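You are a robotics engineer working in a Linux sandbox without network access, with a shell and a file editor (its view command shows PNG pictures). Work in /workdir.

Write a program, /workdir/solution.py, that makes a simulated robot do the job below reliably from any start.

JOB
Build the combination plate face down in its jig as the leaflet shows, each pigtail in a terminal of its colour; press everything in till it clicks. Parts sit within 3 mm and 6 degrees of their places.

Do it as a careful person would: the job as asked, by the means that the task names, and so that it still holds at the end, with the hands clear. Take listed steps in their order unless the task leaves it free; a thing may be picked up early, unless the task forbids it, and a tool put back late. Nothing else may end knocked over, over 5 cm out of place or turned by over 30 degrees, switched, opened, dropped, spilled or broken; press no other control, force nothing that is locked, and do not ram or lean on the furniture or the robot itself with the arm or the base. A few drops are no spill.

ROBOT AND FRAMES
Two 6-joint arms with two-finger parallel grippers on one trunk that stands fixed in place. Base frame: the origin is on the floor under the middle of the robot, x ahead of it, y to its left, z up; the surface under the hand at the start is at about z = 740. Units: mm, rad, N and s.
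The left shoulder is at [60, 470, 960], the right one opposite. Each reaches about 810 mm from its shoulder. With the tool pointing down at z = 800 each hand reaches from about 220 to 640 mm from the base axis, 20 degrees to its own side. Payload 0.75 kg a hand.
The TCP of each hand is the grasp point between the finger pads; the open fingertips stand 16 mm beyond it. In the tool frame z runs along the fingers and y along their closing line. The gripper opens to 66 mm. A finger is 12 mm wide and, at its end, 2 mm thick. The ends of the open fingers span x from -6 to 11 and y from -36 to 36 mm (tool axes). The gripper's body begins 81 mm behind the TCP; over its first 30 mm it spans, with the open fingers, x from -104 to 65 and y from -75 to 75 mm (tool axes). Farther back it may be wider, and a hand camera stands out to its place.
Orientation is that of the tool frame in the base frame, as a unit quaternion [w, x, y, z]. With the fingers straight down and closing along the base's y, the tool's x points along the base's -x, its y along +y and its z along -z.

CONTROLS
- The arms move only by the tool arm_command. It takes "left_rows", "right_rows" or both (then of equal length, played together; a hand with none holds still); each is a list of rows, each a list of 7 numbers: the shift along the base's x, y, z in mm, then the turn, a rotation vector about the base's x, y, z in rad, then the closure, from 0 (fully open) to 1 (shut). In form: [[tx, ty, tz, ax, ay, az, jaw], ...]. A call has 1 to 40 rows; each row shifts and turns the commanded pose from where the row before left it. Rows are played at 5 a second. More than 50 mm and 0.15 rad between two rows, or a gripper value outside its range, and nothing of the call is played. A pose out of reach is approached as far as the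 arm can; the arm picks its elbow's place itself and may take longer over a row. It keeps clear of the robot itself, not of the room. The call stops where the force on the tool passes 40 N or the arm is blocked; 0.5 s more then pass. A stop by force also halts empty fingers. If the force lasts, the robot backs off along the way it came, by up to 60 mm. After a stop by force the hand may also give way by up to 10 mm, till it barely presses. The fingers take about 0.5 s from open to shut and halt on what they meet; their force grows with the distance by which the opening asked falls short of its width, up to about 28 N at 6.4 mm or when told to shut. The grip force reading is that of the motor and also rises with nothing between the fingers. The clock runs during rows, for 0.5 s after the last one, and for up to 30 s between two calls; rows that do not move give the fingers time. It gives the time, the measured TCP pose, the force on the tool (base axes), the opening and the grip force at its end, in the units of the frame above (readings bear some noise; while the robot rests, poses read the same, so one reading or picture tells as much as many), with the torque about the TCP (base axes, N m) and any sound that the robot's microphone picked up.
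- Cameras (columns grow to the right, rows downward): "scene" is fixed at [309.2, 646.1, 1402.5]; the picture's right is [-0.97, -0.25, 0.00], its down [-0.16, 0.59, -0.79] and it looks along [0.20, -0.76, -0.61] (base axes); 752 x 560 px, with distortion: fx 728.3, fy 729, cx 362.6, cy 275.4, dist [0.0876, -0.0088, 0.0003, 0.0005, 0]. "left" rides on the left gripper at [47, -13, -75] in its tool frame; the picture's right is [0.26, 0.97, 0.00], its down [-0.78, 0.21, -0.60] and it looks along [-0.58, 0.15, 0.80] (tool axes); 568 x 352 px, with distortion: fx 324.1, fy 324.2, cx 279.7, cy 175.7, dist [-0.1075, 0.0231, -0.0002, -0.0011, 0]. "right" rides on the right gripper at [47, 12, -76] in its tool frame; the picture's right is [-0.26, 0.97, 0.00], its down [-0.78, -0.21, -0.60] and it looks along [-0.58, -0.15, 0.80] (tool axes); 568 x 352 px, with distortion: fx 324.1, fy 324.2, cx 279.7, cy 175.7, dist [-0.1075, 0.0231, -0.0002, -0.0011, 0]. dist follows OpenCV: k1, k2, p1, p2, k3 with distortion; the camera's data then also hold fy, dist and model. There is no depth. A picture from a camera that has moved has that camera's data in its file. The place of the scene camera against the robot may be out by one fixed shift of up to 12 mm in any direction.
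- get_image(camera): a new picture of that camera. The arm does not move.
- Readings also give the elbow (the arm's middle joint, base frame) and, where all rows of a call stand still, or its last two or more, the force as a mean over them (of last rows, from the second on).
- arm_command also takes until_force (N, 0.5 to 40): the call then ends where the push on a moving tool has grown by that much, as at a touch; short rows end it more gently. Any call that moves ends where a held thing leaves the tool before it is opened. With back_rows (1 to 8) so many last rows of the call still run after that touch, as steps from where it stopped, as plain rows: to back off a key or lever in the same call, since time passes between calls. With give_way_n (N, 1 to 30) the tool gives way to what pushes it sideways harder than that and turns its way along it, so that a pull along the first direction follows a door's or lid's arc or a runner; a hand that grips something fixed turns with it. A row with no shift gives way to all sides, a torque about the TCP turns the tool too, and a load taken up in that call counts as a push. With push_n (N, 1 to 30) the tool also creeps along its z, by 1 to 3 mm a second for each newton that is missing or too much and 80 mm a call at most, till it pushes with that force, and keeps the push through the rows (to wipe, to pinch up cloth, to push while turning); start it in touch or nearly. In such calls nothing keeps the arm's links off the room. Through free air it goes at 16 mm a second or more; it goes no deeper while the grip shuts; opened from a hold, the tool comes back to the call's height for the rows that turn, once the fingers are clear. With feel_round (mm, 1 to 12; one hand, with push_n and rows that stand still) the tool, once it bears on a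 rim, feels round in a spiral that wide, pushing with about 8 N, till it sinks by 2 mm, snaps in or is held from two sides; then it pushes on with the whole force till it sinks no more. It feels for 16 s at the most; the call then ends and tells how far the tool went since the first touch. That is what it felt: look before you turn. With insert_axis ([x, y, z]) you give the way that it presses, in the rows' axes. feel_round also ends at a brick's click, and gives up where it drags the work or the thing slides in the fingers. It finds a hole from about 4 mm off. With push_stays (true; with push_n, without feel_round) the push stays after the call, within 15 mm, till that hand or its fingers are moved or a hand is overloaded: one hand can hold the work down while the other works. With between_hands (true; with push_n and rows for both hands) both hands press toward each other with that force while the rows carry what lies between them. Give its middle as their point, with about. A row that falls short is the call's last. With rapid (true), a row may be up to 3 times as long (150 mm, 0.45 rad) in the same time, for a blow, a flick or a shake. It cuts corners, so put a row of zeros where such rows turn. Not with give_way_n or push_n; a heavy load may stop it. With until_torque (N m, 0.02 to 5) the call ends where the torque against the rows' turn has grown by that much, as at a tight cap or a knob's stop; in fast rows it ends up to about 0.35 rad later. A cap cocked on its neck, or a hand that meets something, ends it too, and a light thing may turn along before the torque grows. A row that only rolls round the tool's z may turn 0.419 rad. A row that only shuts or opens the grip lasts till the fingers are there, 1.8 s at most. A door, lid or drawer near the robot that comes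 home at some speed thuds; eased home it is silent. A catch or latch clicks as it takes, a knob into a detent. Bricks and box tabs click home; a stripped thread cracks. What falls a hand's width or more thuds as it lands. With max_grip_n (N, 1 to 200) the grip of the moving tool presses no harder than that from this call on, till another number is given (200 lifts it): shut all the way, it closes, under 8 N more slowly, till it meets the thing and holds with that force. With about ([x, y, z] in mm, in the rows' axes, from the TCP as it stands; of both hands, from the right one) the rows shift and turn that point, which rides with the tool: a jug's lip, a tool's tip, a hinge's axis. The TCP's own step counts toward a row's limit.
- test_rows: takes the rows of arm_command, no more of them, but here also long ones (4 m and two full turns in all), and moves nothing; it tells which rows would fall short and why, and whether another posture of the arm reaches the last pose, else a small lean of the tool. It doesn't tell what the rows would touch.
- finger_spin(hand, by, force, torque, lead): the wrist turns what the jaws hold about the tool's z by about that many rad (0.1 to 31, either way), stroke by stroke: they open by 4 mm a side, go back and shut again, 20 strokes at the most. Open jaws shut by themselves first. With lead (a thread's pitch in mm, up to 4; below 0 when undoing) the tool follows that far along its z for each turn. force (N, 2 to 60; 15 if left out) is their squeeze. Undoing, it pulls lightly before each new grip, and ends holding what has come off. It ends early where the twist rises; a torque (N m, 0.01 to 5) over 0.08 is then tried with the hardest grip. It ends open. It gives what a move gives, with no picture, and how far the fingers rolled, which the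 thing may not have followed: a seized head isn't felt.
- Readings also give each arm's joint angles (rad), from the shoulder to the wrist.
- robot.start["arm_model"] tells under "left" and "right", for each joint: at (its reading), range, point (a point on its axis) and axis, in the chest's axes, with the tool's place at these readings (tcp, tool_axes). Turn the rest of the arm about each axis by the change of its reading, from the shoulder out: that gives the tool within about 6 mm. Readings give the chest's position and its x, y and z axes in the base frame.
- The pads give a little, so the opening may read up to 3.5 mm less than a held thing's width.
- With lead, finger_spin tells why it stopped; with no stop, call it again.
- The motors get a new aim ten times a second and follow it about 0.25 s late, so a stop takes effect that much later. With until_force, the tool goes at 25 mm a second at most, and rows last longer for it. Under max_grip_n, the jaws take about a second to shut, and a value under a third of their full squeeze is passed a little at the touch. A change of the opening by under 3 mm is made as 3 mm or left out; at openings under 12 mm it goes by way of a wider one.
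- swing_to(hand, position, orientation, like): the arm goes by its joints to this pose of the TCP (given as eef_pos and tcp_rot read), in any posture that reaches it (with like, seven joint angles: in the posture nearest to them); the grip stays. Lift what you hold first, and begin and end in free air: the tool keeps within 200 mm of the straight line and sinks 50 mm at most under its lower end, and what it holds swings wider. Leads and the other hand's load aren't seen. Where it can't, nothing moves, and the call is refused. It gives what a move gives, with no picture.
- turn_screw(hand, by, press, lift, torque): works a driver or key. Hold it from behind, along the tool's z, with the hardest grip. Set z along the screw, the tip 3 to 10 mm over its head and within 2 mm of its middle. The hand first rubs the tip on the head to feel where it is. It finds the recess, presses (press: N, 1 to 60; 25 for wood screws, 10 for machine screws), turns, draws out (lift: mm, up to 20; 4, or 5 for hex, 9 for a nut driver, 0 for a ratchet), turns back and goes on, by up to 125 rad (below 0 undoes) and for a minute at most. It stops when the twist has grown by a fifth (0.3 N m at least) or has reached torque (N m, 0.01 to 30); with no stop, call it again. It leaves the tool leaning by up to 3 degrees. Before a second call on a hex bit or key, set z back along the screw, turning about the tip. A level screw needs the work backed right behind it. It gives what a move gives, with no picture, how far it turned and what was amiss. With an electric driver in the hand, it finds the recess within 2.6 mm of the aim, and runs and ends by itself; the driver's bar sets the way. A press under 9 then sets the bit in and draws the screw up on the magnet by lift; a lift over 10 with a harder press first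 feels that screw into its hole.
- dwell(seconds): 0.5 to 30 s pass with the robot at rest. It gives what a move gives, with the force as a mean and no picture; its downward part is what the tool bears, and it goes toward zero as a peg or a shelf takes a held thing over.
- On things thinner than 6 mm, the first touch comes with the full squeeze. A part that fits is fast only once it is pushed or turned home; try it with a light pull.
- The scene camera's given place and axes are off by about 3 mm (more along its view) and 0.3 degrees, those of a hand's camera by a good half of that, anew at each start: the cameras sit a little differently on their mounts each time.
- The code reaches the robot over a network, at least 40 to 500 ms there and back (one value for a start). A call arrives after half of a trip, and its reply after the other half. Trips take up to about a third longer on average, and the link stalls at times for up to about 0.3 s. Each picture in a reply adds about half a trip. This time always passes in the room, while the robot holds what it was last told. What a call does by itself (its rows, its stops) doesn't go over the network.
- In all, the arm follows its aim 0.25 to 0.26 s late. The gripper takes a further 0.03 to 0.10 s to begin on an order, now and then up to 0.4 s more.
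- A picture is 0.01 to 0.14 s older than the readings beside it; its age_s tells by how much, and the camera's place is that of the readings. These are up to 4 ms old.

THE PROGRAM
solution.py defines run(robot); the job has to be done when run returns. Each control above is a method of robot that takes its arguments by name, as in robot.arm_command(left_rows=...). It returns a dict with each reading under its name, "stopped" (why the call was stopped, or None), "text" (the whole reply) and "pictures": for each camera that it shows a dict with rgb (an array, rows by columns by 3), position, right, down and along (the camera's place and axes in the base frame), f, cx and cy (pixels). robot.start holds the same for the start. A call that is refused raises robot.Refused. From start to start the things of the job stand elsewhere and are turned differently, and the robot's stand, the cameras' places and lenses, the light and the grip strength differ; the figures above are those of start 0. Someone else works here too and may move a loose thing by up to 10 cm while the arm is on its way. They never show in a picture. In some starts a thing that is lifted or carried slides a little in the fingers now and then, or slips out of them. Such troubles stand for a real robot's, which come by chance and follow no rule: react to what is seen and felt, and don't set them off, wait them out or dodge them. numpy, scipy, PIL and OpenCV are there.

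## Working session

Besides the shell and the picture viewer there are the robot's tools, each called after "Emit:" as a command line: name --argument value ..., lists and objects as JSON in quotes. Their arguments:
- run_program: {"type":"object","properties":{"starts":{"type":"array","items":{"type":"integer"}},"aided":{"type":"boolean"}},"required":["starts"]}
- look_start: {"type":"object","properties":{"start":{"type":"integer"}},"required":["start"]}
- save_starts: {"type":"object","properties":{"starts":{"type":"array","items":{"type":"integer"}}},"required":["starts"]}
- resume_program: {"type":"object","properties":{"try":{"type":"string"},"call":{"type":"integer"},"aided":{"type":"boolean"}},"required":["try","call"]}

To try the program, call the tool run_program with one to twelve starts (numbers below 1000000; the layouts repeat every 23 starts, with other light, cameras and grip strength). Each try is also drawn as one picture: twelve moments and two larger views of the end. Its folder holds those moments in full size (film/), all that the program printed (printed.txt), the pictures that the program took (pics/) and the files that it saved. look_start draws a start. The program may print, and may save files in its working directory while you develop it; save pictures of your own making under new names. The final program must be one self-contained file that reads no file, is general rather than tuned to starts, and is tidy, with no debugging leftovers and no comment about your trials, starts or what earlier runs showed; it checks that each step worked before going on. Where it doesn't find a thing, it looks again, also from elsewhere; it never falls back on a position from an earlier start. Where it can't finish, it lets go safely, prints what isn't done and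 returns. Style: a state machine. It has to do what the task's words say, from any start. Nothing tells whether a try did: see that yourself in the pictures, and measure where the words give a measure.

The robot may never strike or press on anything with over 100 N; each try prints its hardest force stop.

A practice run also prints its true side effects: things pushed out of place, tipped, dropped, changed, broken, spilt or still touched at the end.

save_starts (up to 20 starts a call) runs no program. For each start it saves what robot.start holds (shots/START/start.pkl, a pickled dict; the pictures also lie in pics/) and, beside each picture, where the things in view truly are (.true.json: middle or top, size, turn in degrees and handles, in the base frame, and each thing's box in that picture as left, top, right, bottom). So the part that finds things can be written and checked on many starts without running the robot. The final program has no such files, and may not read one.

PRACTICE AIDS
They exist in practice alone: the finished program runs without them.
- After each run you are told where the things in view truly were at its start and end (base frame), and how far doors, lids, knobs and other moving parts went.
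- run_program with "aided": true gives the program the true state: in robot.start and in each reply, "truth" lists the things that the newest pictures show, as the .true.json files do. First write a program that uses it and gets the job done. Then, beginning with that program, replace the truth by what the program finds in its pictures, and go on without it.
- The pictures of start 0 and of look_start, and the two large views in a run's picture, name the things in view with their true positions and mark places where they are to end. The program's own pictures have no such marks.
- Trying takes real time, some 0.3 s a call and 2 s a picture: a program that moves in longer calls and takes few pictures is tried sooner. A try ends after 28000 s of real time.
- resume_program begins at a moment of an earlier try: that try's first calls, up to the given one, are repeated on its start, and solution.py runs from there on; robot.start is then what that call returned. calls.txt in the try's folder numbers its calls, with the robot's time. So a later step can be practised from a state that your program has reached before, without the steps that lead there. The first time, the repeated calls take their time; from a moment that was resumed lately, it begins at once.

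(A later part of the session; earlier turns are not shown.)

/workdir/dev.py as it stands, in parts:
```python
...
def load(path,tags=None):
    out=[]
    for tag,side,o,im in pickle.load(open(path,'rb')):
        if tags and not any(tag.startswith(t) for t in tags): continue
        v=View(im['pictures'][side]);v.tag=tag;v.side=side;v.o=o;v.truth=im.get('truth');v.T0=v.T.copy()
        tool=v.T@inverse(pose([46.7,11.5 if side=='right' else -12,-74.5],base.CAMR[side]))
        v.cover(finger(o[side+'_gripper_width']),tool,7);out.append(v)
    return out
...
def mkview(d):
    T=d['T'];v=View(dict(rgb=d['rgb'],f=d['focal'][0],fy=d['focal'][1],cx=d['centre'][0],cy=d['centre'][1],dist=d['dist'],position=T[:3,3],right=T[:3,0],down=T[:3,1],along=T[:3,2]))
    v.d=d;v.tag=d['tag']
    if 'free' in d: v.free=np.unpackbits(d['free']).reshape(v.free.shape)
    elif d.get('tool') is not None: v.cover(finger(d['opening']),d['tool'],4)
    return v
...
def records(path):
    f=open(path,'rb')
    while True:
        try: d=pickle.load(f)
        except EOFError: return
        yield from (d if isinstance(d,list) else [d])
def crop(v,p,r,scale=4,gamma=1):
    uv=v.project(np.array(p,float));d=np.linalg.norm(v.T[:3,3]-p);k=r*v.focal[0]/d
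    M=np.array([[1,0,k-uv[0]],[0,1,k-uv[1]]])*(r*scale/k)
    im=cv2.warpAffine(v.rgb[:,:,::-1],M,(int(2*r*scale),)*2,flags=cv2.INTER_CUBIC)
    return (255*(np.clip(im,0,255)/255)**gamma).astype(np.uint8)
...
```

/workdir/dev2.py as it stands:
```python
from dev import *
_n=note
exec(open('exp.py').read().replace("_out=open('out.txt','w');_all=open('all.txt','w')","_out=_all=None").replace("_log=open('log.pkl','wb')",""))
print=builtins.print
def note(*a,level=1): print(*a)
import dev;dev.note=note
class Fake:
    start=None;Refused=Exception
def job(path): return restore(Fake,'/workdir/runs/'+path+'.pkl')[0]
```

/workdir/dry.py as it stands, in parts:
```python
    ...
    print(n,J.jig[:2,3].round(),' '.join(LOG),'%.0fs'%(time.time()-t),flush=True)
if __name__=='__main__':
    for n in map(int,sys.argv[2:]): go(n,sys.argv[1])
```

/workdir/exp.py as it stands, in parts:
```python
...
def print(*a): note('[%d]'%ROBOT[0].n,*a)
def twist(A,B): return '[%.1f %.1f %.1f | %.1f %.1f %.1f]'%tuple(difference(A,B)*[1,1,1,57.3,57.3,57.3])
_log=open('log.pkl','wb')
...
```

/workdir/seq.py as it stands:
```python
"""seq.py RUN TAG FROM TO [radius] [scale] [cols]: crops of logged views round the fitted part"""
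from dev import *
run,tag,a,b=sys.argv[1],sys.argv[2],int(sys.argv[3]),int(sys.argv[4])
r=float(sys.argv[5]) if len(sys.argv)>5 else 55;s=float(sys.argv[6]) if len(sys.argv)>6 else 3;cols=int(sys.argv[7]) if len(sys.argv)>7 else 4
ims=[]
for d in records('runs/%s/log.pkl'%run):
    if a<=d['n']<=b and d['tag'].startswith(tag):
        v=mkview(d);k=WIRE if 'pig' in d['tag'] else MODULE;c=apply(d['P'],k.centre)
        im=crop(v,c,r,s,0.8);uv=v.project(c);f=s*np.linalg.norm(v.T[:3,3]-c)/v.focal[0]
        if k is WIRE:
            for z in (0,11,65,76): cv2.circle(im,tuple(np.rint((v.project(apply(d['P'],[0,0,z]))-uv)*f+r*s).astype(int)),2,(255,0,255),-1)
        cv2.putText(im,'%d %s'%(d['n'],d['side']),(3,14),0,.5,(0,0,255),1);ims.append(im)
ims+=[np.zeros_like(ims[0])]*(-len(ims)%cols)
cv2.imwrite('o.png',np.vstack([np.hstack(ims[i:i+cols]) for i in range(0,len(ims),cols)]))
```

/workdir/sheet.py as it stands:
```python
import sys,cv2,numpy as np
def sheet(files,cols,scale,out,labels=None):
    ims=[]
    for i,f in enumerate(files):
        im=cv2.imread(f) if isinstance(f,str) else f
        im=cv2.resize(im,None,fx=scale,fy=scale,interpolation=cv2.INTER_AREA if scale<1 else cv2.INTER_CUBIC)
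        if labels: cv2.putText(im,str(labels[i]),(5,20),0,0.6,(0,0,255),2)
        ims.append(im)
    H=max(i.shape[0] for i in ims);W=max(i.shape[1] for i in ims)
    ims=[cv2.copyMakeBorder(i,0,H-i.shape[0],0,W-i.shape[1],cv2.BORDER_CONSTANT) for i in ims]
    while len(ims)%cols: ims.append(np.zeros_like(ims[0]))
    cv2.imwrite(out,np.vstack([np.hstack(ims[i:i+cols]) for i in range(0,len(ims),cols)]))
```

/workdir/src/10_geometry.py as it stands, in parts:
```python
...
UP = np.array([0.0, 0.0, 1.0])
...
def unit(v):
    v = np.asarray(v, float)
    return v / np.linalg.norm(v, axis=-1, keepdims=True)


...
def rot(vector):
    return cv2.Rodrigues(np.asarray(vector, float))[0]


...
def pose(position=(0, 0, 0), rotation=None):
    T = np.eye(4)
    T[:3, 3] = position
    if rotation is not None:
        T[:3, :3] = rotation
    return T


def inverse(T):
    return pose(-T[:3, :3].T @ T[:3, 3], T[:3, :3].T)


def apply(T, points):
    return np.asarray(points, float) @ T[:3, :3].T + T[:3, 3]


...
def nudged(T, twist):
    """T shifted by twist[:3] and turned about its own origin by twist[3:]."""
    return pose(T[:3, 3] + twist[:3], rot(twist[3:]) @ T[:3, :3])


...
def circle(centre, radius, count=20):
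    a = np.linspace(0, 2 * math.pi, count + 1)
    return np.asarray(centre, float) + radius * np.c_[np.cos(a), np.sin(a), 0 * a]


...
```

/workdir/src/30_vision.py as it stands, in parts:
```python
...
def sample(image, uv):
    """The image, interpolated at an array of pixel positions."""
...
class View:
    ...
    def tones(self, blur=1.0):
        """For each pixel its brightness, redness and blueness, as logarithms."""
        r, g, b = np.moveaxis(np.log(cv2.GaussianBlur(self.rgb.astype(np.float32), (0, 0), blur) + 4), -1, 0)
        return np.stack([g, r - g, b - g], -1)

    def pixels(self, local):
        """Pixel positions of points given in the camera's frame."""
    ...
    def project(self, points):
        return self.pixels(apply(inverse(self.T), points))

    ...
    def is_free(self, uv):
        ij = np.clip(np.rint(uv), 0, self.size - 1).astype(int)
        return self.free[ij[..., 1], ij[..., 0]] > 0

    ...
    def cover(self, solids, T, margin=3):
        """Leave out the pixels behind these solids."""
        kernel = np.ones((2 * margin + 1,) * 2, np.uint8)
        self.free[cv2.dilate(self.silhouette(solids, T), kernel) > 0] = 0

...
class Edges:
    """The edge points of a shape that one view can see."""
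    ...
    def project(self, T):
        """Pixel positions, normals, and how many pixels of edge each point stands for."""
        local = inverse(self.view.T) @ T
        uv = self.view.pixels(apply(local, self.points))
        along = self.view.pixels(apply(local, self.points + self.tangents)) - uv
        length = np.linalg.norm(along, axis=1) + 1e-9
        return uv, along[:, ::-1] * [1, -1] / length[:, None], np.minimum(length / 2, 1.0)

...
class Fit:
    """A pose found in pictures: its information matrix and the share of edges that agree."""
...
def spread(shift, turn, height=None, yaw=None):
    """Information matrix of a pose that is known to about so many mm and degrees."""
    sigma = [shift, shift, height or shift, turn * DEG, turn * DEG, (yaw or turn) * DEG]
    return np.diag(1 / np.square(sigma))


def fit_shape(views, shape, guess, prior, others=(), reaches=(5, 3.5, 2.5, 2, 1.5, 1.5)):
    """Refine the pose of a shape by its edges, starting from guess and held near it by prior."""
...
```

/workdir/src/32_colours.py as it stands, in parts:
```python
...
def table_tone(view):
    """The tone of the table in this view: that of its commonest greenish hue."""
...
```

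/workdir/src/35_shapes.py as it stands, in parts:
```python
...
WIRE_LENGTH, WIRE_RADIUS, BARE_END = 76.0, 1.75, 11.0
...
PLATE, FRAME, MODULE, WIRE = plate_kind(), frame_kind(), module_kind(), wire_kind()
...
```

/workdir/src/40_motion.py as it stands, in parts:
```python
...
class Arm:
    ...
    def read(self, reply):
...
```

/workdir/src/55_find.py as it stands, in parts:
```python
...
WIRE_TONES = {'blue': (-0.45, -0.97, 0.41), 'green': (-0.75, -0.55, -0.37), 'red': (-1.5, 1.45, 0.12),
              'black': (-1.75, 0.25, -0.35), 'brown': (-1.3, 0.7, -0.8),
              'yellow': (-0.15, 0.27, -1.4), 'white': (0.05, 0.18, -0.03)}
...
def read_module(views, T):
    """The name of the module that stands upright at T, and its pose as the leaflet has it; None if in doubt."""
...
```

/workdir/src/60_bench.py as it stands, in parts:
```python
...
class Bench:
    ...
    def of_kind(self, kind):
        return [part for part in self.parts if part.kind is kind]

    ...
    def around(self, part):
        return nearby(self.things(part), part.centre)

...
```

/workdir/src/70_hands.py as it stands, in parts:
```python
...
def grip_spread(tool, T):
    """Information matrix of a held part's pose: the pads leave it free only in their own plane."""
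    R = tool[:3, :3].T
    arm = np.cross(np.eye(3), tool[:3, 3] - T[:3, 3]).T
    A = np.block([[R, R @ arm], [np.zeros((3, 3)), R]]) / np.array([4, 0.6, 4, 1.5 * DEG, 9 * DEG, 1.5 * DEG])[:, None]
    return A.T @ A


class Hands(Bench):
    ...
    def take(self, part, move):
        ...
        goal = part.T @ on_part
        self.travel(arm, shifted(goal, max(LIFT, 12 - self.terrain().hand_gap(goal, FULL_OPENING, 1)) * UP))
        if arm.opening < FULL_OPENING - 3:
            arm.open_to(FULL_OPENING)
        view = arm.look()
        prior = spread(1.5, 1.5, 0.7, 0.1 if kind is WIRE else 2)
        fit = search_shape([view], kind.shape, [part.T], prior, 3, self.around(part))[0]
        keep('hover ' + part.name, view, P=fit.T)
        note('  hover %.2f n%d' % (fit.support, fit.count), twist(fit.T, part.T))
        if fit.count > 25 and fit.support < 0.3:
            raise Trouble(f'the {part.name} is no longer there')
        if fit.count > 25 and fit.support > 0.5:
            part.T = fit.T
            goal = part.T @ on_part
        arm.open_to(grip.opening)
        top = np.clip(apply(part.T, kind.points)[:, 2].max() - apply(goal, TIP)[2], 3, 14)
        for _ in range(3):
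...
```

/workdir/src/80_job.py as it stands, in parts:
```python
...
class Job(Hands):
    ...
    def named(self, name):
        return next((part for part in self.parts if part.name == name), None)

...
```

```bash
cd /workdir; python - <<'E'
import json,glob
f=sorted(glob.glob('shots/3/pics/*scene*.true.json'))[0]
d=json.load(open(f))
for t in (d if isinstance(d,list) else d.get('things',d)):
    if 'red' in json.dumps(t) or 'socket' in json.dumps(t): print(json.dumps(t)[:400])
E
cat src/55_find.py
```

```text
{"name": "white socket module", "centre": [426.0, -310.0, 751.0], "size": [22.0, 51.0, 34.0], "yaw": 9.0, "tilt": 90, "foot_top_z": [740.0, 762.0]}
{"name": "red pigtail", "centre": [511.0, -217.0, 788.0], "size": [4.0, 4.0, 76.0], "yaw": -90.0, "tilt": 2, "foot_top_z": [750.0, 826.0], "box": [350, 253, 354, 292]}


# ---------------------------------------------------------------------------
# Finding things in pictures.
# ---------------------------------------------------------------------------

UNKNOWN_TOP = TABLE_Z + 95
STAND_SLOPE, STAND_TOP = 1.9, TABLE_Z + 290

# The tone of each terminal's ring against its module, and of each pigtail against the table.
RING_TONES = {'blue': (-0.2, -0.72, 0.18), 'green': (-0.48, -0.74, -0.2), 'red': (-1.0, 0.9, 0.18),
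              'black': (-1.15, 0.0, 0.02), 'brown': (-0.84, 0.36, -0.2),
              'yellow': (0.17, 0.1, -0.85), 'white': (0.24, 0.06, 0.0)}
WIRE_TONES = {'blue': (-0.45, -0.97, 0.41), 'green': (-0.75, -0.55, -0.37), 'red': (-1.5, 1.45, 0.12),
              'black': (-1.75, 0.25, -0.35), 'brown': (-1.3, 0.7, -0.8),
              'yellow': (-0.15, 0.27, -1.4), 'white': (0.05, 0.18, -0.03)}


def variations(T, yaws, tilt=0):
    """Poses round T: turned by each of the yaws, and tilted to four sides (degrees)."""
    tilts = [(0, 0)] + ([(tilt, 0), (-tilt, 0), (0, tilt), (0, -tilt)] if tilt else [])
    return [nudged(T, np.r_[0, 0, 0, a, b, yaw] * DEG) for yaw in yaws for a, b in tilts]


def evidence(views, surface, z):
    """A map of how far the views agree that this surface lies at a level, from -1 to 1."""
    votes, count = np.zeros((2,) + GRID.shape[:2], np.float32)
    for view in views:
        share, seen = from_above(view, surfaces(view)[..., surface], z)
        votes += (2 * share - 1) * seen
        count += seen
    return votes / np.maximum(count, 1)


def spot_jig(views):
    """Likely poses of the jig, best first, from views whose cameras are only roughly placed."""
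    fits = []
    for view in views:
        wood = evidence([view], WOOD, JIG_TOP)
        for _, T in best_places(wood, [(74, 97, -0.6), (60, 83, 1)], np.arange(-90, 90, 6) * DEG, 3, 80):
            guesses = variations(shifted(T, (JIG_TOP - TABLE_Z) * UP), (-4, 0, 4))
            fits += search_shape([view], JIG, guesses, spread(10, 2, 8, 4), 16, kept=2)[:1]
    fits.sort(key=lambda fit: (0.35 - fit.support) * math.sqrt(fit.count))
    return [pose([*fit.T[:2, 3], JIG_TOP], rot_z(heading(fit.T[:3, 0]))) for fit in fits if fit.support > 0.4]


def jig_in(view, guess):
    """The jig's fit in a close view from a hand, or None."""
    if len(Edges(view, JIG, guess)) < 150:
        return None
    for guesses, reach in (([guess], 7), (variations(guess, (-6, -3, 0, 3, 6), 4), 32)):
        fit = search_shape([view], JIG, guesses, spread(6, 2), reach)[0]
        fit = fit_shape([view], JIG, fit.T, spread(10, 5), reaches=(2, 1.5, 1.5, 1.5))
        if fit.support > 0.66:
            break
    return fit if fit.support > 0.55 and fit.count > 150 else None


def clearest(views, point, count):
    """The views that show the surroundings of a point best."""
    def merit(view):
        local = apply(inverse(view.T), circle(point, 30, 12))
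        return (view.is_free(view.pixels(local)) & (local[:, 2] > 20)).mean() ** 2 / np.linalg.norm(local[0])

    return [view for view in sorted(views, key=merit, reverse=True)[:count] if merit(view) > 0]


def spot_block(views):
    wood, fits = evidence(views, WOOD, BLOCK_TOP - 4), []
    for _, T in best_places(wood, [(48, 76, -0.6), (34, 62, 1)], np.arange(-90, 90, 6) * DEG, 5, 70):
        guesses = variations(shifted(T, (BLOCK_TOP - TABLE_Z) * UP), (-4, 0, 4))
        fits += search_shape(clearest(views, T[:3, 3], 4), BLOCK, guesses, spread(6, 0.5, 1, 4), 10, kept=2)[:1]
    return max(fits, key=lambda fit: fit.support).T


def lying_poses(kind, T):
    """Ways in which a part may lie on a surface, at this place and heading, level or propped on something."""
    if kind is WIRE:
        return []
    if kind is MODULE:
        return [U @ rest for U in variations(T, range(0, 180, 15)) for rest in kind.rests]
    return [U @ kind.rests[0] for U in variations(T, (-6, 0, 6)) + variations(shifted(T, 9 * UP), (-6, 0, 6), 10)]


def colour_match(views, kind, T, surface):
    """How well a part at this pose fills a patch of its colour, and no more than that: from -1 to 1."""
    sums = np.zeros((2, 2))
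    for view in views:
        inside = view.silhouette(kind.shape.bulk, T)
        around = cv2.dilate(inside, disc(9)) - cv2.dilate(inside, disc(3))
        share = surfaces(view)[..., surface]
        sums += [((share * mask * view.free).sum(), (mask * view.free).sum()) for mask in (inside, around)]
    inside, around = sums[:, 0] / np.maximum(sums[:, 1], 1)
    return inside - around


def spot_parts(views, kind, others, terrain):
    """Poses of a kind of part at the places where its colour and outline show, best first."""
    surface, layers, count = {PLATE: (PALE, [(50, 70, -0.5), (38, 57, 1), (22, 35, -0.5)], 2),
                              FRAME: (DARK, [(47, 67, -0.7), (35, 55, 1), (22, 34, 0)], 2),
                              MODULE: (PALE, [(36, 40, -0.7), (15, 21, 1)], 7)}[kind]
    found = []
    for score, T in best_places(evidence(views, surface, TABLE_Z + 13), layers, np.arange(0, 180, 10) * DEG, count):
        if score > 0.4:
            near, raised = clearest(views, T[:3, 3], 4), -terrain.gap(T[:3, 3], 0)
            guesses = lying_poses(kind, T) + (lying_poses(kind, shifted(T, raised * UP)) if 8 < raised < 40 else [])
            fit = search_shape(near, kind.shape, guesses, spread(8, 8), 10, nearby(others, T[:3, 3]))[0]
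            found.append((fit.support + colour_match(near, kind, fit.T, surface), fit.T))
            note('    spot %.2f %.2f %.2f' % (score, fit.support, found[-1][0]), apply(fit.T, kind.centre).round(), round(tilt_of(fit.T) / DEG), level=2)
    return [T for merit, T in sorted(found, key=lambda entry: -entry[0]) if merit > 0.9]


def tone_at(views, points, reference, others=()):
    """The usual tone at these points, against a reference tone for each view."""
    values = [np.zeros((0, 3))]
    for view, tone in zip(views, reference):
        uv = view.project(points)
        seen = view.is_free(uv)
        for shape, T in others:
            seen &= ~shape.hides(apply(inverse(T), view.T[:3, 3]), apply(inverse(T), points))
        values.append((sample(view.tones(0.4), uv) - tone)[seen])
    values = np.vstack(values)
    return np.median(values, 0) if len(values) else np.full(3, 9.0)


def read_module(views, T):
    """The name of the module that stands upright at T, and its pose as the leaflet has it; None if in doubt."""
    corners = apply(T, [(x, y, MODULE_HEIGHT) for x in (-18, -16, 16, 18) for y in (-8.5, -7.5, 7.5, 8.5)])
    body = [tone_at([view], corners, [0]) for view in views]
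    readings = []
    for (name, terminals), U in itertools.product(TERMINALS.items(), (T, T @ HALF_TURN)):
        misses = [tone_at(views, apply(U, circle((x, 0, MODULE_HEIGHT), 4.6)), body) - RING_TONES[colour]
                  for colour, x in terminals.items()]
        readings.append((np.linalg.norm(misses * np.array([0.5, 1, 1]), axis=1).mean(), name, U))
    best, second = sorted(readings, key=lambda reading: reading[0])[:2]
    note('  rings', best[1], '%.2f, next %s %.2f' % (best[0], second[1], second[0]))
    return best[1:] if best[0] < min(0.45, second[0] - 0.15) else None


def read_pigtails(views, block):
    """The pose of the pigtail of each colour that stands in the block."""
    standing = [(WIRE.shape, T) for T in hole_poses(block)]
    table, poses, misses = [table_tone(view) for view in views], [], []
    for k, (_, T) in enumerate(standing):
        others = [(BLOCK, block)] + standing[:k] + standing[k + 1:]
        fit = search_shape(views, WIRE.shape, variations(T, [0], 3), spread(1, 3), 3, others, kept=2)[0]
        tone = tone_at(views, apply(fit.T, np.outer(range(16, 62, 2), UP)), table, others)
        poses.append(fit.T)
        misses.append(np.linalg.norm((tone - list(WIRE_TONES.values())) * [0.5, 1, 1], axis=1) + (fit.support < 0.4))
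        note('    hole %d %.2f' % (k, fit.support), tone, misses[-1].min().round(2), level=2)
    return {list(WIRE_TONES)[colour]: poses[hole]
            for hole, colour in zip(*linear_sum_assignment(misses)) if misses[hole][colour] < 0.9}


def hole_poses(block):
    return [block @ pose(hole - HOLE_DEPTH * UP) for hole in BLOCK_HOLES]


def nearby(things, point):
    return [(shape, T) for shape, T in things if np.linalg.norm(T[:2, 3] - point[:2]) < 170]


def fine_map(height):
    return np.kron(height, np.ones((CELL, CELL))).astype(np.float32)


def unseen_ground():
    """A cautious map for the time before the table has been seen: high everywhere, and rising at the far side."""
    return fine_map(np.clip(TABLE_Z + STAND_SLOPE * (GRID[..., 0] - 650), UNKNOWN_TOP, STAND_TOP))


def ground_map(views):
    """How high the unknown things may stand. Wide patches that aren't table are stands, which lean away."""
    table, wood, other = np.zeros((3,) + GRID.shape[:2])
    for view in views:
        share, seen = from_above(view, surfaces(view), TABLE_Z)
        table += seen * (share[..., TABLE] > 0.5)
        wood += seen * (share[..., WOOD] > 0.5)
        other += seen * (share[..., PALE] > 0.5)
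    patches = ndimage.label(ndimage.binary_opening(table > 0))[0]
    bare = (patches > 0) & (np.bincount(patches.ravel())[patches] > 1500 / CELL ** 2)
    seen = bare | (wood + other > 0)
    blocked = (seen & ~bare & (other > wood)).astype(np.uint8)
    tall = ndimage.binary_fill_holes(cv2.morphologyEx(blocked, cv2.MORPH_CLOSE, disc(12 / CELL))) & ~bare
    tall = cv2.morphologyEx(tall.astype(np.uint8), cv2.MORPH_OPEN, disc(40 / CELL))
    solid = cv2.morphologyEx(blocked, cv2.MORPH_OPEN, disc(4 / CELL))
    height = np.select([bare, tall > 0, solid > 0], [TABLE_Z, TABLE_Z, TABLE_Z + 45], TRAY_FLOOR)
    distance, nearest = ndimage.distance_transform_edt(~seen, return_indices=True)
    height = np.where(distance * CELL < 75, height[tuple(nearest)], UNKNOWN_TOP)
    behind = np.cumsum(np.maximum.accumulate(tall * (GRID[..., 0] > 300), 0), 0) * CELL
    height = np.maximum(height, TABLE_Z + np.minimum(1.9 * behind, 290))
    height[GRID[..., 0] < 210] = UNKNOWN_TOP + 5
    return fine_map(height)
```

```bash
cd /workdir; python seq.py 038_start12 held 1100 1300 50 2.4 6
```

```text
(no output)
```

View /workdir/o.png

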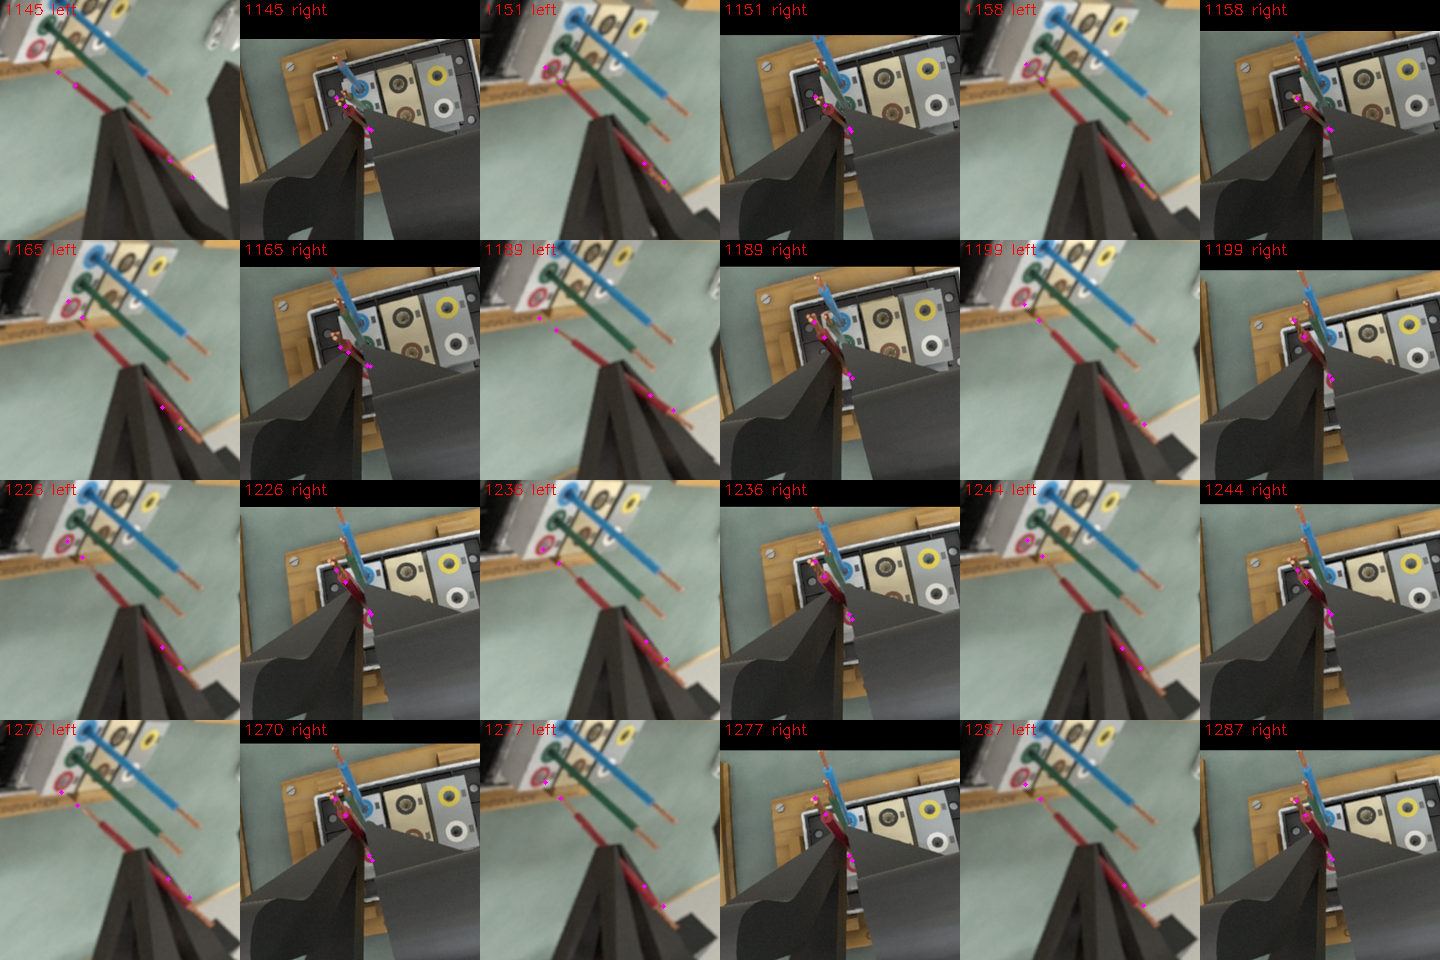

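```bash
cd /workdir
ls runs/038_start9 | grep -v "^ck" | tr '\n' ' '; grep -c slipped runs/03[4-8]*/out.txt | grep -v ":0"; for s in 0 1 3 7 9 11 12 20; do echo -n "$s: "; awk '/Step:/{st=$3" "$4} st!~/pigtail/&&/entered left/{printf "(l%s)",$3} st!~/pigtail/&&/pressed/{printf "%s F%s/%s%s; ", substr(st,1,5),$2,$4,($0~/snap/)?"*":""}' runs/038_start$s/out.txt; echo; done; grep -B7 "bell push has turned" runs/038_start20/out.txt | cut -c1-120;  grep -B7 "switch has turned" runs/038_start7/out.txt | cut -c1-120; cat src/32_colours.py | head -40
```

```text
all.txt calls.txt film film.png log.pkl out.txt pics printed.txt solution.py 0: (l1.9)(l1.2)(l10.1)try f F4/7; click F22/20*; fit m F30/3; 
1: (l1.7)(l2.1)(l18.1)try f F11/8; (l2.2)(l15.8)try f F8/5; click F22/20*; fit m F30/24*; (l11.2)fit m F22/21*; (l10.9)fit m F22/17*; 
3: (l0.9)(l2.2)(l11.1)try f F4/7; click F22/20*; fit m F22/16*; (l10.3)fit m F26/19*; (l10.6)fit m F30/26*; 
7: (l1.5)(l2.4)(l8.7)try f F4/5; click F22/16*; fit m F26/23*; (l15.9)fit m F22/20*; (l14.2)fit m F22/20*; 
9: (l1.7)(l2.4)(l6.9)try f F4/6; click F18/15*; fit m F26/20*; (l10.1)fit m F22/13*; (l11.5)fit m F26/22*; 
11: (l3.1)(l1.9)(l9.5)try f F4/3; (l2.6)(l10.8)try f F4/7; click F22/19*; fit m F26/25*; (l10.2)fit m F22/13*; (l15.3)fit m F22/23*; 
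12: (l6.8)(l3.3)(l2.0)(l9.3)try f F4/1; (l6.3)(l1.8)(l10.6)try f F4/7; click F22/20*; fit m F22/14*; (l10.8)fit m F22/21*; (l14.8)fit m F38/4; (l10.4)fit m F22/21*; 
20: (l1.5)(l2.3)(l7.9)try f F4/2; (l1.7)(l16.7)try f F11/8; click F14/14*; fit m F26/19*; (l14.5)fit m F26/22*; (l11.8)fit m F26/21*; 
  sits plate [-0.1 0.1 0.8 | 0.1 -0.1 0.0]
  sits bell push [-146.7 21.0 -18.5 | -11.4 -3.3 30.3]
  move right cost 0.5 width 40 own 0.0 lean [8, 20] True [487.  -2. 760.]
  hover 0.44 n210 [-2.1 3.9 -0.7 | 6.6 3.7 0.1]
  take miss 0.6 left 0.3 [-0.2 -1.4 0.3 | -0.3 -0.1 -0.3]
    width 39.2 of 40
  held 0.70 n278 [-0.9 8.7 1.3 | 12.3 0.9 0.0] dist 215
[743] Trouble: the bell push has turned too far in the hand
  move right cost 0.7 width 40 own 0.0 lean [19, 20] True [545. -83. 760.]
  hover 0.64 n191 [-0.2 -0.2 -0.1 | -0.9 0.2 -0.4]
  take miss 0.3 left 0.5 [-0.2 -0.1 0.5 | -0.1 -0.4 0.2]
    width 39.2 of 40
  held 0.65 n260 [-0.4 -1.0 -0.8 | -2.5 0.6 0.1] dist 165
  held 0.67 n270 [0.4 1.8 0.0 | 4.8 -0.5 -0.1] dist 171
  held 0.64 n232 [0.3 4.2 -2.4 | 11.7 -0.2 0.0] dist 172
[621] Trouble: the switch has turned too far in the hand


# ---------------------------------------------------------------------------
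# Colours, and maps of the table made from them.
# ---------------------------------------------------------------------------

CELL = 2
MAP_ORIGIN = np.array([100, -700])
MAP_SIZE = (860, 1400)
GRID = np.moveaxis(np.mgrid[:MAP_SIZE[0]:CELL, :MAP_SIZE[1]:CELL], 0, -1) + MAP_ORIGIN
WORK_AREA = (np.abs(GRID[..., 0] - 470) < 260) & (np.abs(GRID[..., 1]) < 500)
TABLE, WOOD, DARK, PALE = range(4)


def from_above(view, image, z, region=np.s_[:, :]):
    """An image of this view laid on the map at a level, and where the view sees that level."""
    cells = GRID[region]
    local = apply(inverse(view.T), np.concatenate([cells, np.full(cells.shape[:2] + (1,), z)], -1))
    uv = view.pixels(local)
    return sample(image, uv), view.is_free(uv) & (local[..., 2] > 0.5 * np.linalg.norm(local, axis=-1))


def table_tone(view):
    """The tone of the table in this view: that of its commonest greenish hue."""
    values, seen = from_above(view, view.tones(), TABLE_Z)
    values = values[seen & WORK_AREA & (values[..., 1] < 0) & (values[..., 0] > 3.6)]
    if len(values) < 100:
        return np.array([5.0, -0.15, -0.07])
    centre = np.median(values, 0)
    for _ in range(5):
        near = np.linalg.norm(values[:, 1:] - centre[1:], axis=1)
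        centre = np.median(values[near <= np.percentile(near, 40)], 0)
    return centre


def surfaces(view):
    """For each pixel, how much it looks like the table, wood, something dark or something pale."""
    light, red, blue = np.moveaxis(view.tones() - table_tone(view), -1, 0)
    dark = light < -0.85
    wood = (red > 0.25) & (red - blue > 0.55) & (red < 1.2) & (light > -1.6)
```

```bash
cd /workdir; python - <<'E'
import re
s=open('seq.py').read()
s=s.replace("        cv2.putText","        else:\n            for p in Edges(v,k.shape,d['P']).project(d['P'])[0]: cv2.circle(im,tuple(np.rint((p-uv)*f+r*s).astype(int)),1,(255,0,255),-1)\n        cv2.putText")
open('seq.py','w').write(s)
E
python seq.py 038_start7 held 595 621 40 3 6; mv o.png a.png; python seq.py 038_start20 "" 700 743 40 3 6; python -c "
import cv2,numpy as np
a=cv2.imread('a.png');b=cv2.imread('o.png');cv2.imwrite('o.png',np.vstack([a,b[-480:]]))"
```

```text
(no output)
```

View /workdir/o.png

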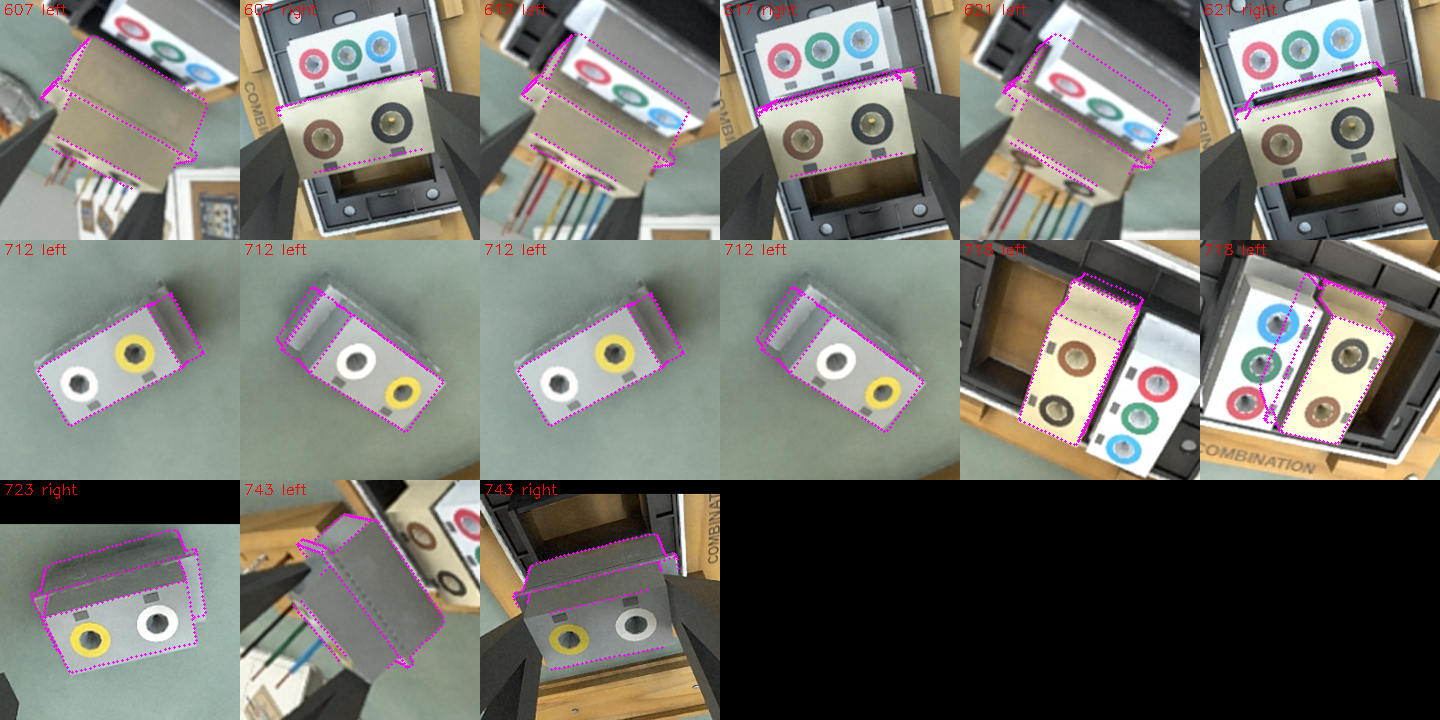

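```bash
cd /workdir; cat > k1.py <<'E'
from dev import *
import collections
ins=collections.defaultdict(list);cop=[];prof=[]
for s in (1,3,7,9,11,12,20):
    for d in records('runs/038_start%d/log.pkl'%s):
        if d['tag'].startswith('locate') and 'pig' in d['tag'] and d['P'][2,3]<755:
            v=mkview(d);t=v.tones(0.4)-table_tone(v)
            f=lambda zs:np.median(sample(t.astype(np.float32),v.project(apply(d['P'],np.outer(zs,UP)))),0)
            ins[d['tag'].split()[1]].append(f(range(20,60,2)));cop.append(f(range(68,74)))
        if d['tag']=='upright':
            v=mkview(d);r=read_module([v],d['P']) if 0 else None
for c,a in ins.items(): print(c,len(a),np.median(a,0),np.std(a,0),WIRE_TONES[c])
print('copper',np.median(cop,0),np.percentile(cop,[10,90],axis=0))
E
python k1.py; sed -n 1,112p src/10_geometry.py | grep -n "^def " -A1 | grep -v "^--" | cut -c1-150 | grep def
```

```text
blue 18 [-0.33 -0.87  0.46] [0.15 0.19 0.03] (-0.45, -0.97, 0.41)
green 14 [-0.67 -0.33 -0.34] [0.16 0.17 0.05] (-0.75, -0.55, -0.37)
red 14 [-1.26  1.35  0.12] [0.17 0.05 0.11] (-1.5, 1.45, 0.12)
black 18 [-1.55  0.39 -0.44] [0.16 0.04 0.09] (-1.75, 0.25, -0.35)
brown 10 [-1.06  0.62 -0.66] [0.19 0.03 0.12] (-1.3, 0.7, -0.8)
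yellow 16 [-0.08  0.26 -1.59] [0.19 0.03 0.14] (-0.15, 0.27, -1.4)
white 18 [ 0.07  0.14 -0.  ] [0.16 0.07 0.13] (0.05, 0.18, -0.03)
copper [-0.53  0.57 -0.39] [[-0.66  0.52 -0.51]
 [-0.4   0.65 -0.27]]
22:def unit(v):
27:def wrap(angle):
31:def rot(vector):
35:def rot_x(a):
40:def rot_y(a):
45:def rot_z(a):
50:def rotvec(matrix):
54:def pose(position=(0, 0, 0), rotation=None):
62:def inverse(T):
66:def apply(T, points):
70:def shifted(T, shift):
74:def nudged(T, twist):
79:def difference(A, B):
84:def heading(vector):
88:def tilt_of(T):
92:def levelled(T, z):
96:def box(x0, x1, y0, y1, z0, z1):
100:def mirrored(solids, *axes):
108:def circle(centre, radius, count=20):
```

```bash
cd /workdir; cat > src/57_wire.py <<'E'


# ---------------------------------------------------------------------------
# Finding a pigtail by its colours: it is too thin to be found by its edges alone.
# ---------------------------------------------------------------------------

COPPER_TONE = (-0.5, 0.57, -0.4)
TONE_WEIGHTS = np.array([0.5, 1, 1], np.float32)
STATIONS = np.arange(1.0, WIRE_LENGTH, 2)
BARE = np.abs(STATIONS - WIRE_LENGTH / 2) > WIRE_LENGTH / 2 - BARE_END


def wire_likeness(view, tones, colour, feet, axes):
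    """For each pigtail and each station along it: how far a stripe of its colour shows there, and if it is in view."""
    into = inverse(view.T)
    feet, axes = apply(into, feet), axes @ into[:3, :3].T
    centres = feet[:, None] + STATIONS[:, None] * axes[:, None]
    across = unit(np.cross(axes, feet))[:, None] * np.where(BARE, 2.6, 3.3)[:, None]
    uv = view.pixels(np.stack([centres, centres - across, centres + across]))
    middle, left, right = sample(tones, uv)
    stripe = np.minimum(np.square(middle - left).sum(-1), np.square(middle - right).sum(-1))
    wanted = np.where(BARE[:, None], COPPER_TONE, WIRE_TONES[colour]) * TONE_WEIGHTS
    seen = view.is_free(uv[0]) & (centres[..., 2] > 20)
    return seen * stripe / (stripe + 0.02) * np.exp(-np.square(middle - wanted).sum(-1) / 0.25), seen


def fit_wire(views, colour, guess, prior, others=()):
    """The pose near guess at which a pigtail of this colour shows best, by a random search that narrows."""
    tones = [((view.tones(0.4) - table_tone(view)) * TONE_WEIGHTS).astype(np.float32) for view in views]
    random, covariance = np.random.default_rng(0), np.linalg.inv(prior)
    twists = np.zeros((50, 6))
    for width, children in ((1.2, 100), (0.5, 30), (0.25, 20), (0.12, 20), (0.06, 20)):
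        parents = np.repeat(twists, children, 0)
        twists = np.vstack([twists, parents + width * random.multivariate_normal(np.zeros(6), covariance, len(parents))])
        feet, axes = guess[:3, 3] + twists[:, :3], Rotation.from_rotvec(twists[:, 3:]).apply(guess[:3, 2].copy())
        likeness, seen = np.sum([wire_likeness(*pair, colour, feet, axes) for pair in zip(views, tones)], 0).sum(-1)
        best = np.argsort(0.15 * ((twists @ prior) * twists).sum(1) + 0.12 * seen - likeness)[:50]
        twists = twists[best]
    T = nudged(guess, twists[:10].mean(0))
    held_fast = spread(0.7, 1.0) + np.outer(*[np.r_[T[:3, 2], 0, 0, 0] / 0.2] * 2)
    fit = fit_shape(views, WIRE.shape, T, held_fast, others, (2, 1.5, 1.5))
    return Fit(fit.T, fit.information, likeness[best[0]] / max(seen[best[0]], 1), seen[best[0]])
E
cat > k2.py <<'E'
from dev2 import *
import os,time
def pairs(run,a=0,b=9999):
    cks=sorted(int(f[2:-4]) for f in os.listdir('runs/'+run) if f.startswith('ck'));last=None;J=None
    for d in records('runs/%s/log.pkl'%run):
        if d['tag'].startswith('held') and 'pig' in d['tag'] and a<=d['n']<=b:
            if last is not None and last['n']==d['n']:
                ck=max(c for c in cks if c<=d['n'])
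                if J is None or J[0]!=ck: J=(ck,job('%s/ck%d'%(run,ck)),True)
                yield J[1],mkview(last),mkview(d),J[2]
                J=J[:2]+(False,)
            last=d
def show(v,T,r=50,s=2.2,txt=''):
    c=apply(T,WIRE.centre);im=crop(v,c,r,s,0.8);uv=v.project(c);f=s*np.linalg.norm(v.T[:3,3]-c)/v.focal[0]
    for z in (0,11,65,76): cv2.circle(im,tuple(np.rint((v.project(apply(T,[0,0,z]))-uv)*f+r*s).astype(int)),2,(255,0,255),-1)
    cv2.putText(im,txt,(3,14),0,.45,(0,0,255),1);return im
def sheet_(ims,cols=6):
    ims=ims+[np.zeros_like(ims[0])]*(-len(ims)%cols)
    cv2.imwrite('o.png',np.vstack([np.hstack(ims[i:i+cols]) for i in range(0,len(ims),cols)]))
if __name__=='__main__':
    ims=[]
    for J,w,o,first in pairs(sys.argv[1],int(sys.argv[2]),int(sys.argv[3])):
        tool=o.d['tool'];name=o.tag[5:];part=J.named(name)
        if first: held=inverse(tool)@o.d['P']
        g=tool@held;t0=time.time()
        f=fit_wire([w,o],name.split()[0],g,grip_spread(tool,g))
        held=inverse(tool)@f.T;ax=held[:3,2];p=held[:3,3]+ax*42;old=inverse(tool)@o.d['P']
        print(o.d['n'],name[:3],'%.2f n%d'%(f.support,f.count),p.round(1),'%.1f %.1f'%(math.degrees(math.atan2(ax[0],-ax[2])),math.degrees(math.asin(ax[1]))),'old',(old[:3,3]+old[:3,2]*42).round(1),'%.1f'%math.degrees(math.atan2(old[0,2],-old[2,2])),'face %.2f'%abs(unit((f.T[:3,3]-w.T[:3,3])*[1,1,0])@tool[:3,1]),'%.1fs'%(time.time()-t0))
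        ims.append(show(w,f.T,txt=str(o.d['n'])))
    sheet_(ims)
E
python k2.py 038_start12 1100 1330
```

```text
1145 red 0.62 n21 [8.8 0.  7. ] 35.2 1.3 old [ 8.3 -0.2  7.4] 35.3 face 0.85 0.3s
1151 red 0.63 n21 [ 8.6 -0.2  6.6] 34.7 1.0 old [ 6.5 -0.7 10.8] 36.0 face 0.85 0.2s
1158 red 0.70 n21 [ 9.  -0.4  6.7] 34.5 1.2 old [ 4.5 -0.7 13.5] 35.6 face 0.85 0.2s
1165 red 0.66 n22 [ 9.  -0.5  6.9] 34.4 1.4 old [ 2.5 -0.9 15.6] 32.3 face 0.86 0.2s
1189 red 0.58 n28 [ 8.7 -0.2  7.6] 41.9 0.3 old [ 3.  -0.9 15.2] 43.3 face 0.83 0.2s
1199 red 0.70 n24 [8.4 0.  7. ] 40.6 1.1 old [ 4.8 -1.1 13.7] 43.3 face 0.85 0.2s
1226 red 0.61 n23 [8.3 0.3 7.1] 39.0 1.4 old [ 3.1 -1.3 15.1] 39.6 face 0.85 0.2s
1236 red 0.61 n23 [8.6 0.  6.8] 38.9 1.1 old [ 3.1 -1.4 16.5] 43.3 face 0.84 0.2s
1244 red 0.60 n24 [8.5 0.3 7. ] 39.1 1.2 old [ 1.8 -1.9 17.7] 39.6 face 0.85 0.3s
1270 red 0.57 n28 [9.5 1.  6. ] 42.1 0.8 old [ 1.9 -2.1 17.8] 44.5 face 0.84 0.2s
1277 red 0.57 n27 [9.3 1.1 6.1] 42.5 -0.1 old [ 5.  -2.2 15.2] 43.6 face 0.84 0.2s
1287 red 0.64 n23 [8.5 1.1 6.4] 42.1 -0.7 old [ 4.9 -2.  14.5] 42.9 face 0.84 0.2s
1312 red 0.57 n23 [7.3 1.5 6.8] 45.4 -0.6 old [ 0.3 -2.  14.9] 38.2 face 0.82 0.2s
1320 red 0.55 n23 [6.3 1.4 7.5] 46.2 -2.1 old [-2.5 -2.1 19.8] 43.2 face 0.83 0.2s
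1325 red 0.54 n23 [6.3 1.3 7.6] 46.3 -2.1 old [-2.7 -3.1 21.4] 42.8 face 0.83 0.2s
```

View /workdir/o.png

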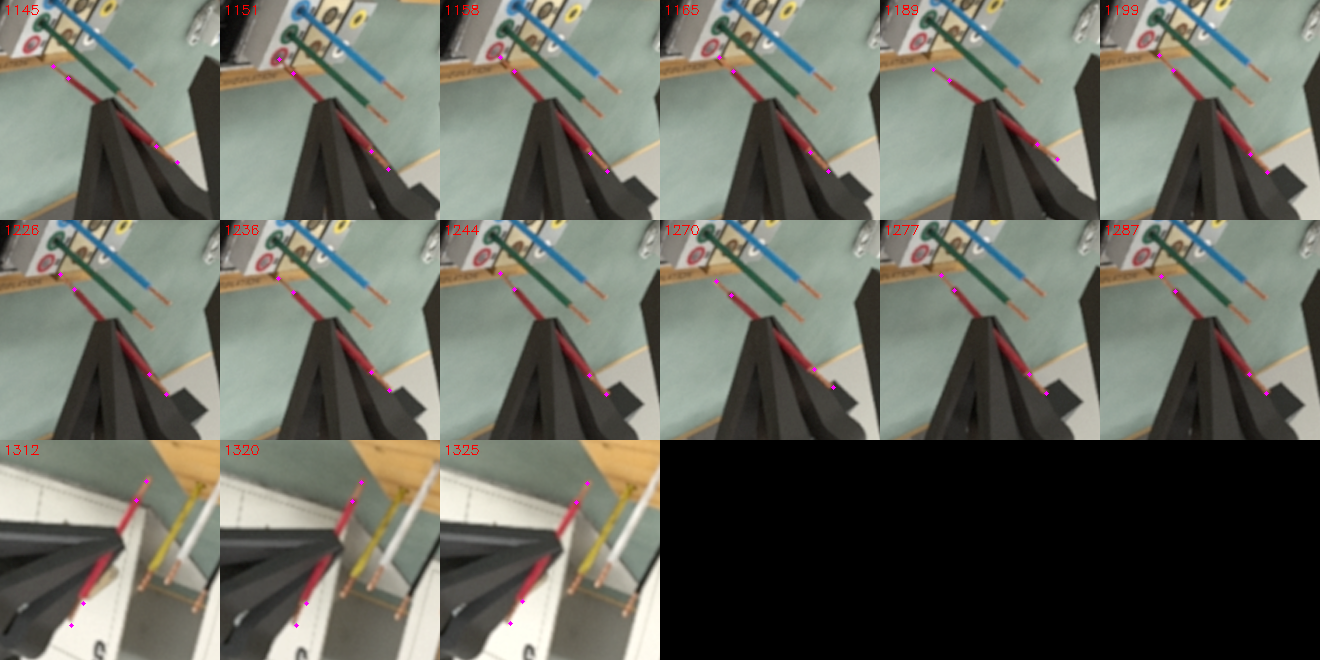

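```bash
cd /workdir; cat > k3.py <<'E'
from k2 import *
ims=[]
for run,col,mx in (('038_start9','white',6),('038_start7','white',6),('038_start1','white',6),('038_start12','black',6),('038_start20','yellow',6)):
  k=0;out=[]
  for J,w,o,first in pairs(run):
    if col not in o.tag: continue
    tool=o.d['tool'];name=o.tag[5:];part=J.named(name)
    if first or k==0: held=inverse(tool)@o.d['P']
    held=pose(held[:3,3]*[1,0,1],rot(np.cross(held[:3,2],unit(held[:3,2]*[1,0,1])))@held[:3,:3])
    g=tool@held
    for p in J.of_kind(WIRE):
        if p is not part:
            for v in (w,o): v.cover(WIRE.shape.bulk,p.T,2)
    f=fit_wire([w,o],col,g,grip_spread(tool,g),J.around(part))
    held=inverse(tool)@f.T;ax=held[:3,2];p=held[:3,3]+ax*42
    out.append('%.2f/%d %s %.1f'%(f.support,f.count,p.round(1),math.degrees(math.atan2(ax[0],-ax[2]))))
    ims.append(show(w,f.T,45,2.2,txt=str(o.d['n'])));k+=1
    if k==mx: break
  print(run[4:],' | '.join(out))
sheet_(ims)
E
python k3.py
```

```text
start9 0.51/39 [ 9.5 -0.3 27.8] -23.0 | 0.54/38 [15.2  0.2 37.2] -27.9 | 0.47/53 [ 9.2 -0.7 49.2] 0.2 | 0.46/66 [ 8.2 -0.7 43. ] 1.8 | 0.48/64 [ 9.3 -0.3 39.5] 2.4 | 0.50/63 [10.9 -0.3 37.2] 0.8
start7 0.43/44 [ 5.5  1.6 26.1] -10.6 | 0.47/61 [10.7  0.4 32.6] 3.6 | 0.51/62 [ 9.9 -0.6 34.7] 4.8 | 0.47/60 [12.  -0.3 32.8] 8.3 | 0.41/62 [16.  -0.4 41.7] 14.4 | 0.47/62 [14.4  0.3 45. ] 15.1
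start1 0.63/32 [ 9.2  0.  37.5] -9.8 | 0.61/46 [ 9.2  0.4 30.1] -18.0 | 0.64/46 [ 7.8  0.4 24.5] -19.3 | 0.59/39 [ 8.4 -0.2 38.7] 3.9 | 0.53/47 [10.3 -0.4 40.1] 4.6 | 0.39/65 [11.6 -0.1 39. ] 6.6
start12 0.49/42 [11.7  0.2 33.5] -15.9 | 0.58/43 [12.5 -0.5 43.3] -8.6 | 0.58/45 [12.1 -1.1 48. ] -8.9 | 0.58/45 [12.7 -0.9 47.6] -8.1 | 0.31/70 [-2.8 -3.5 58.9] 13.0 | 0.36/71 [-0.8 -3.5 59.2] 14.6
start20 0.91/21 [ 9.4  0.8 18.5] 1.8 | 0.88/34 [ 9.8  0.1 30.8] 9.7 | 0.87/34 [ 8.6 -0.1 34.5] 8.9 | 0.83/36 [ 7.2 -0.9 35.9] 8.9 | 0.71/40 [ 5.5 -1.5 37.4] 14.9 | 0.39/65 [ 5.2 -1.4 36.9] 13.5
```

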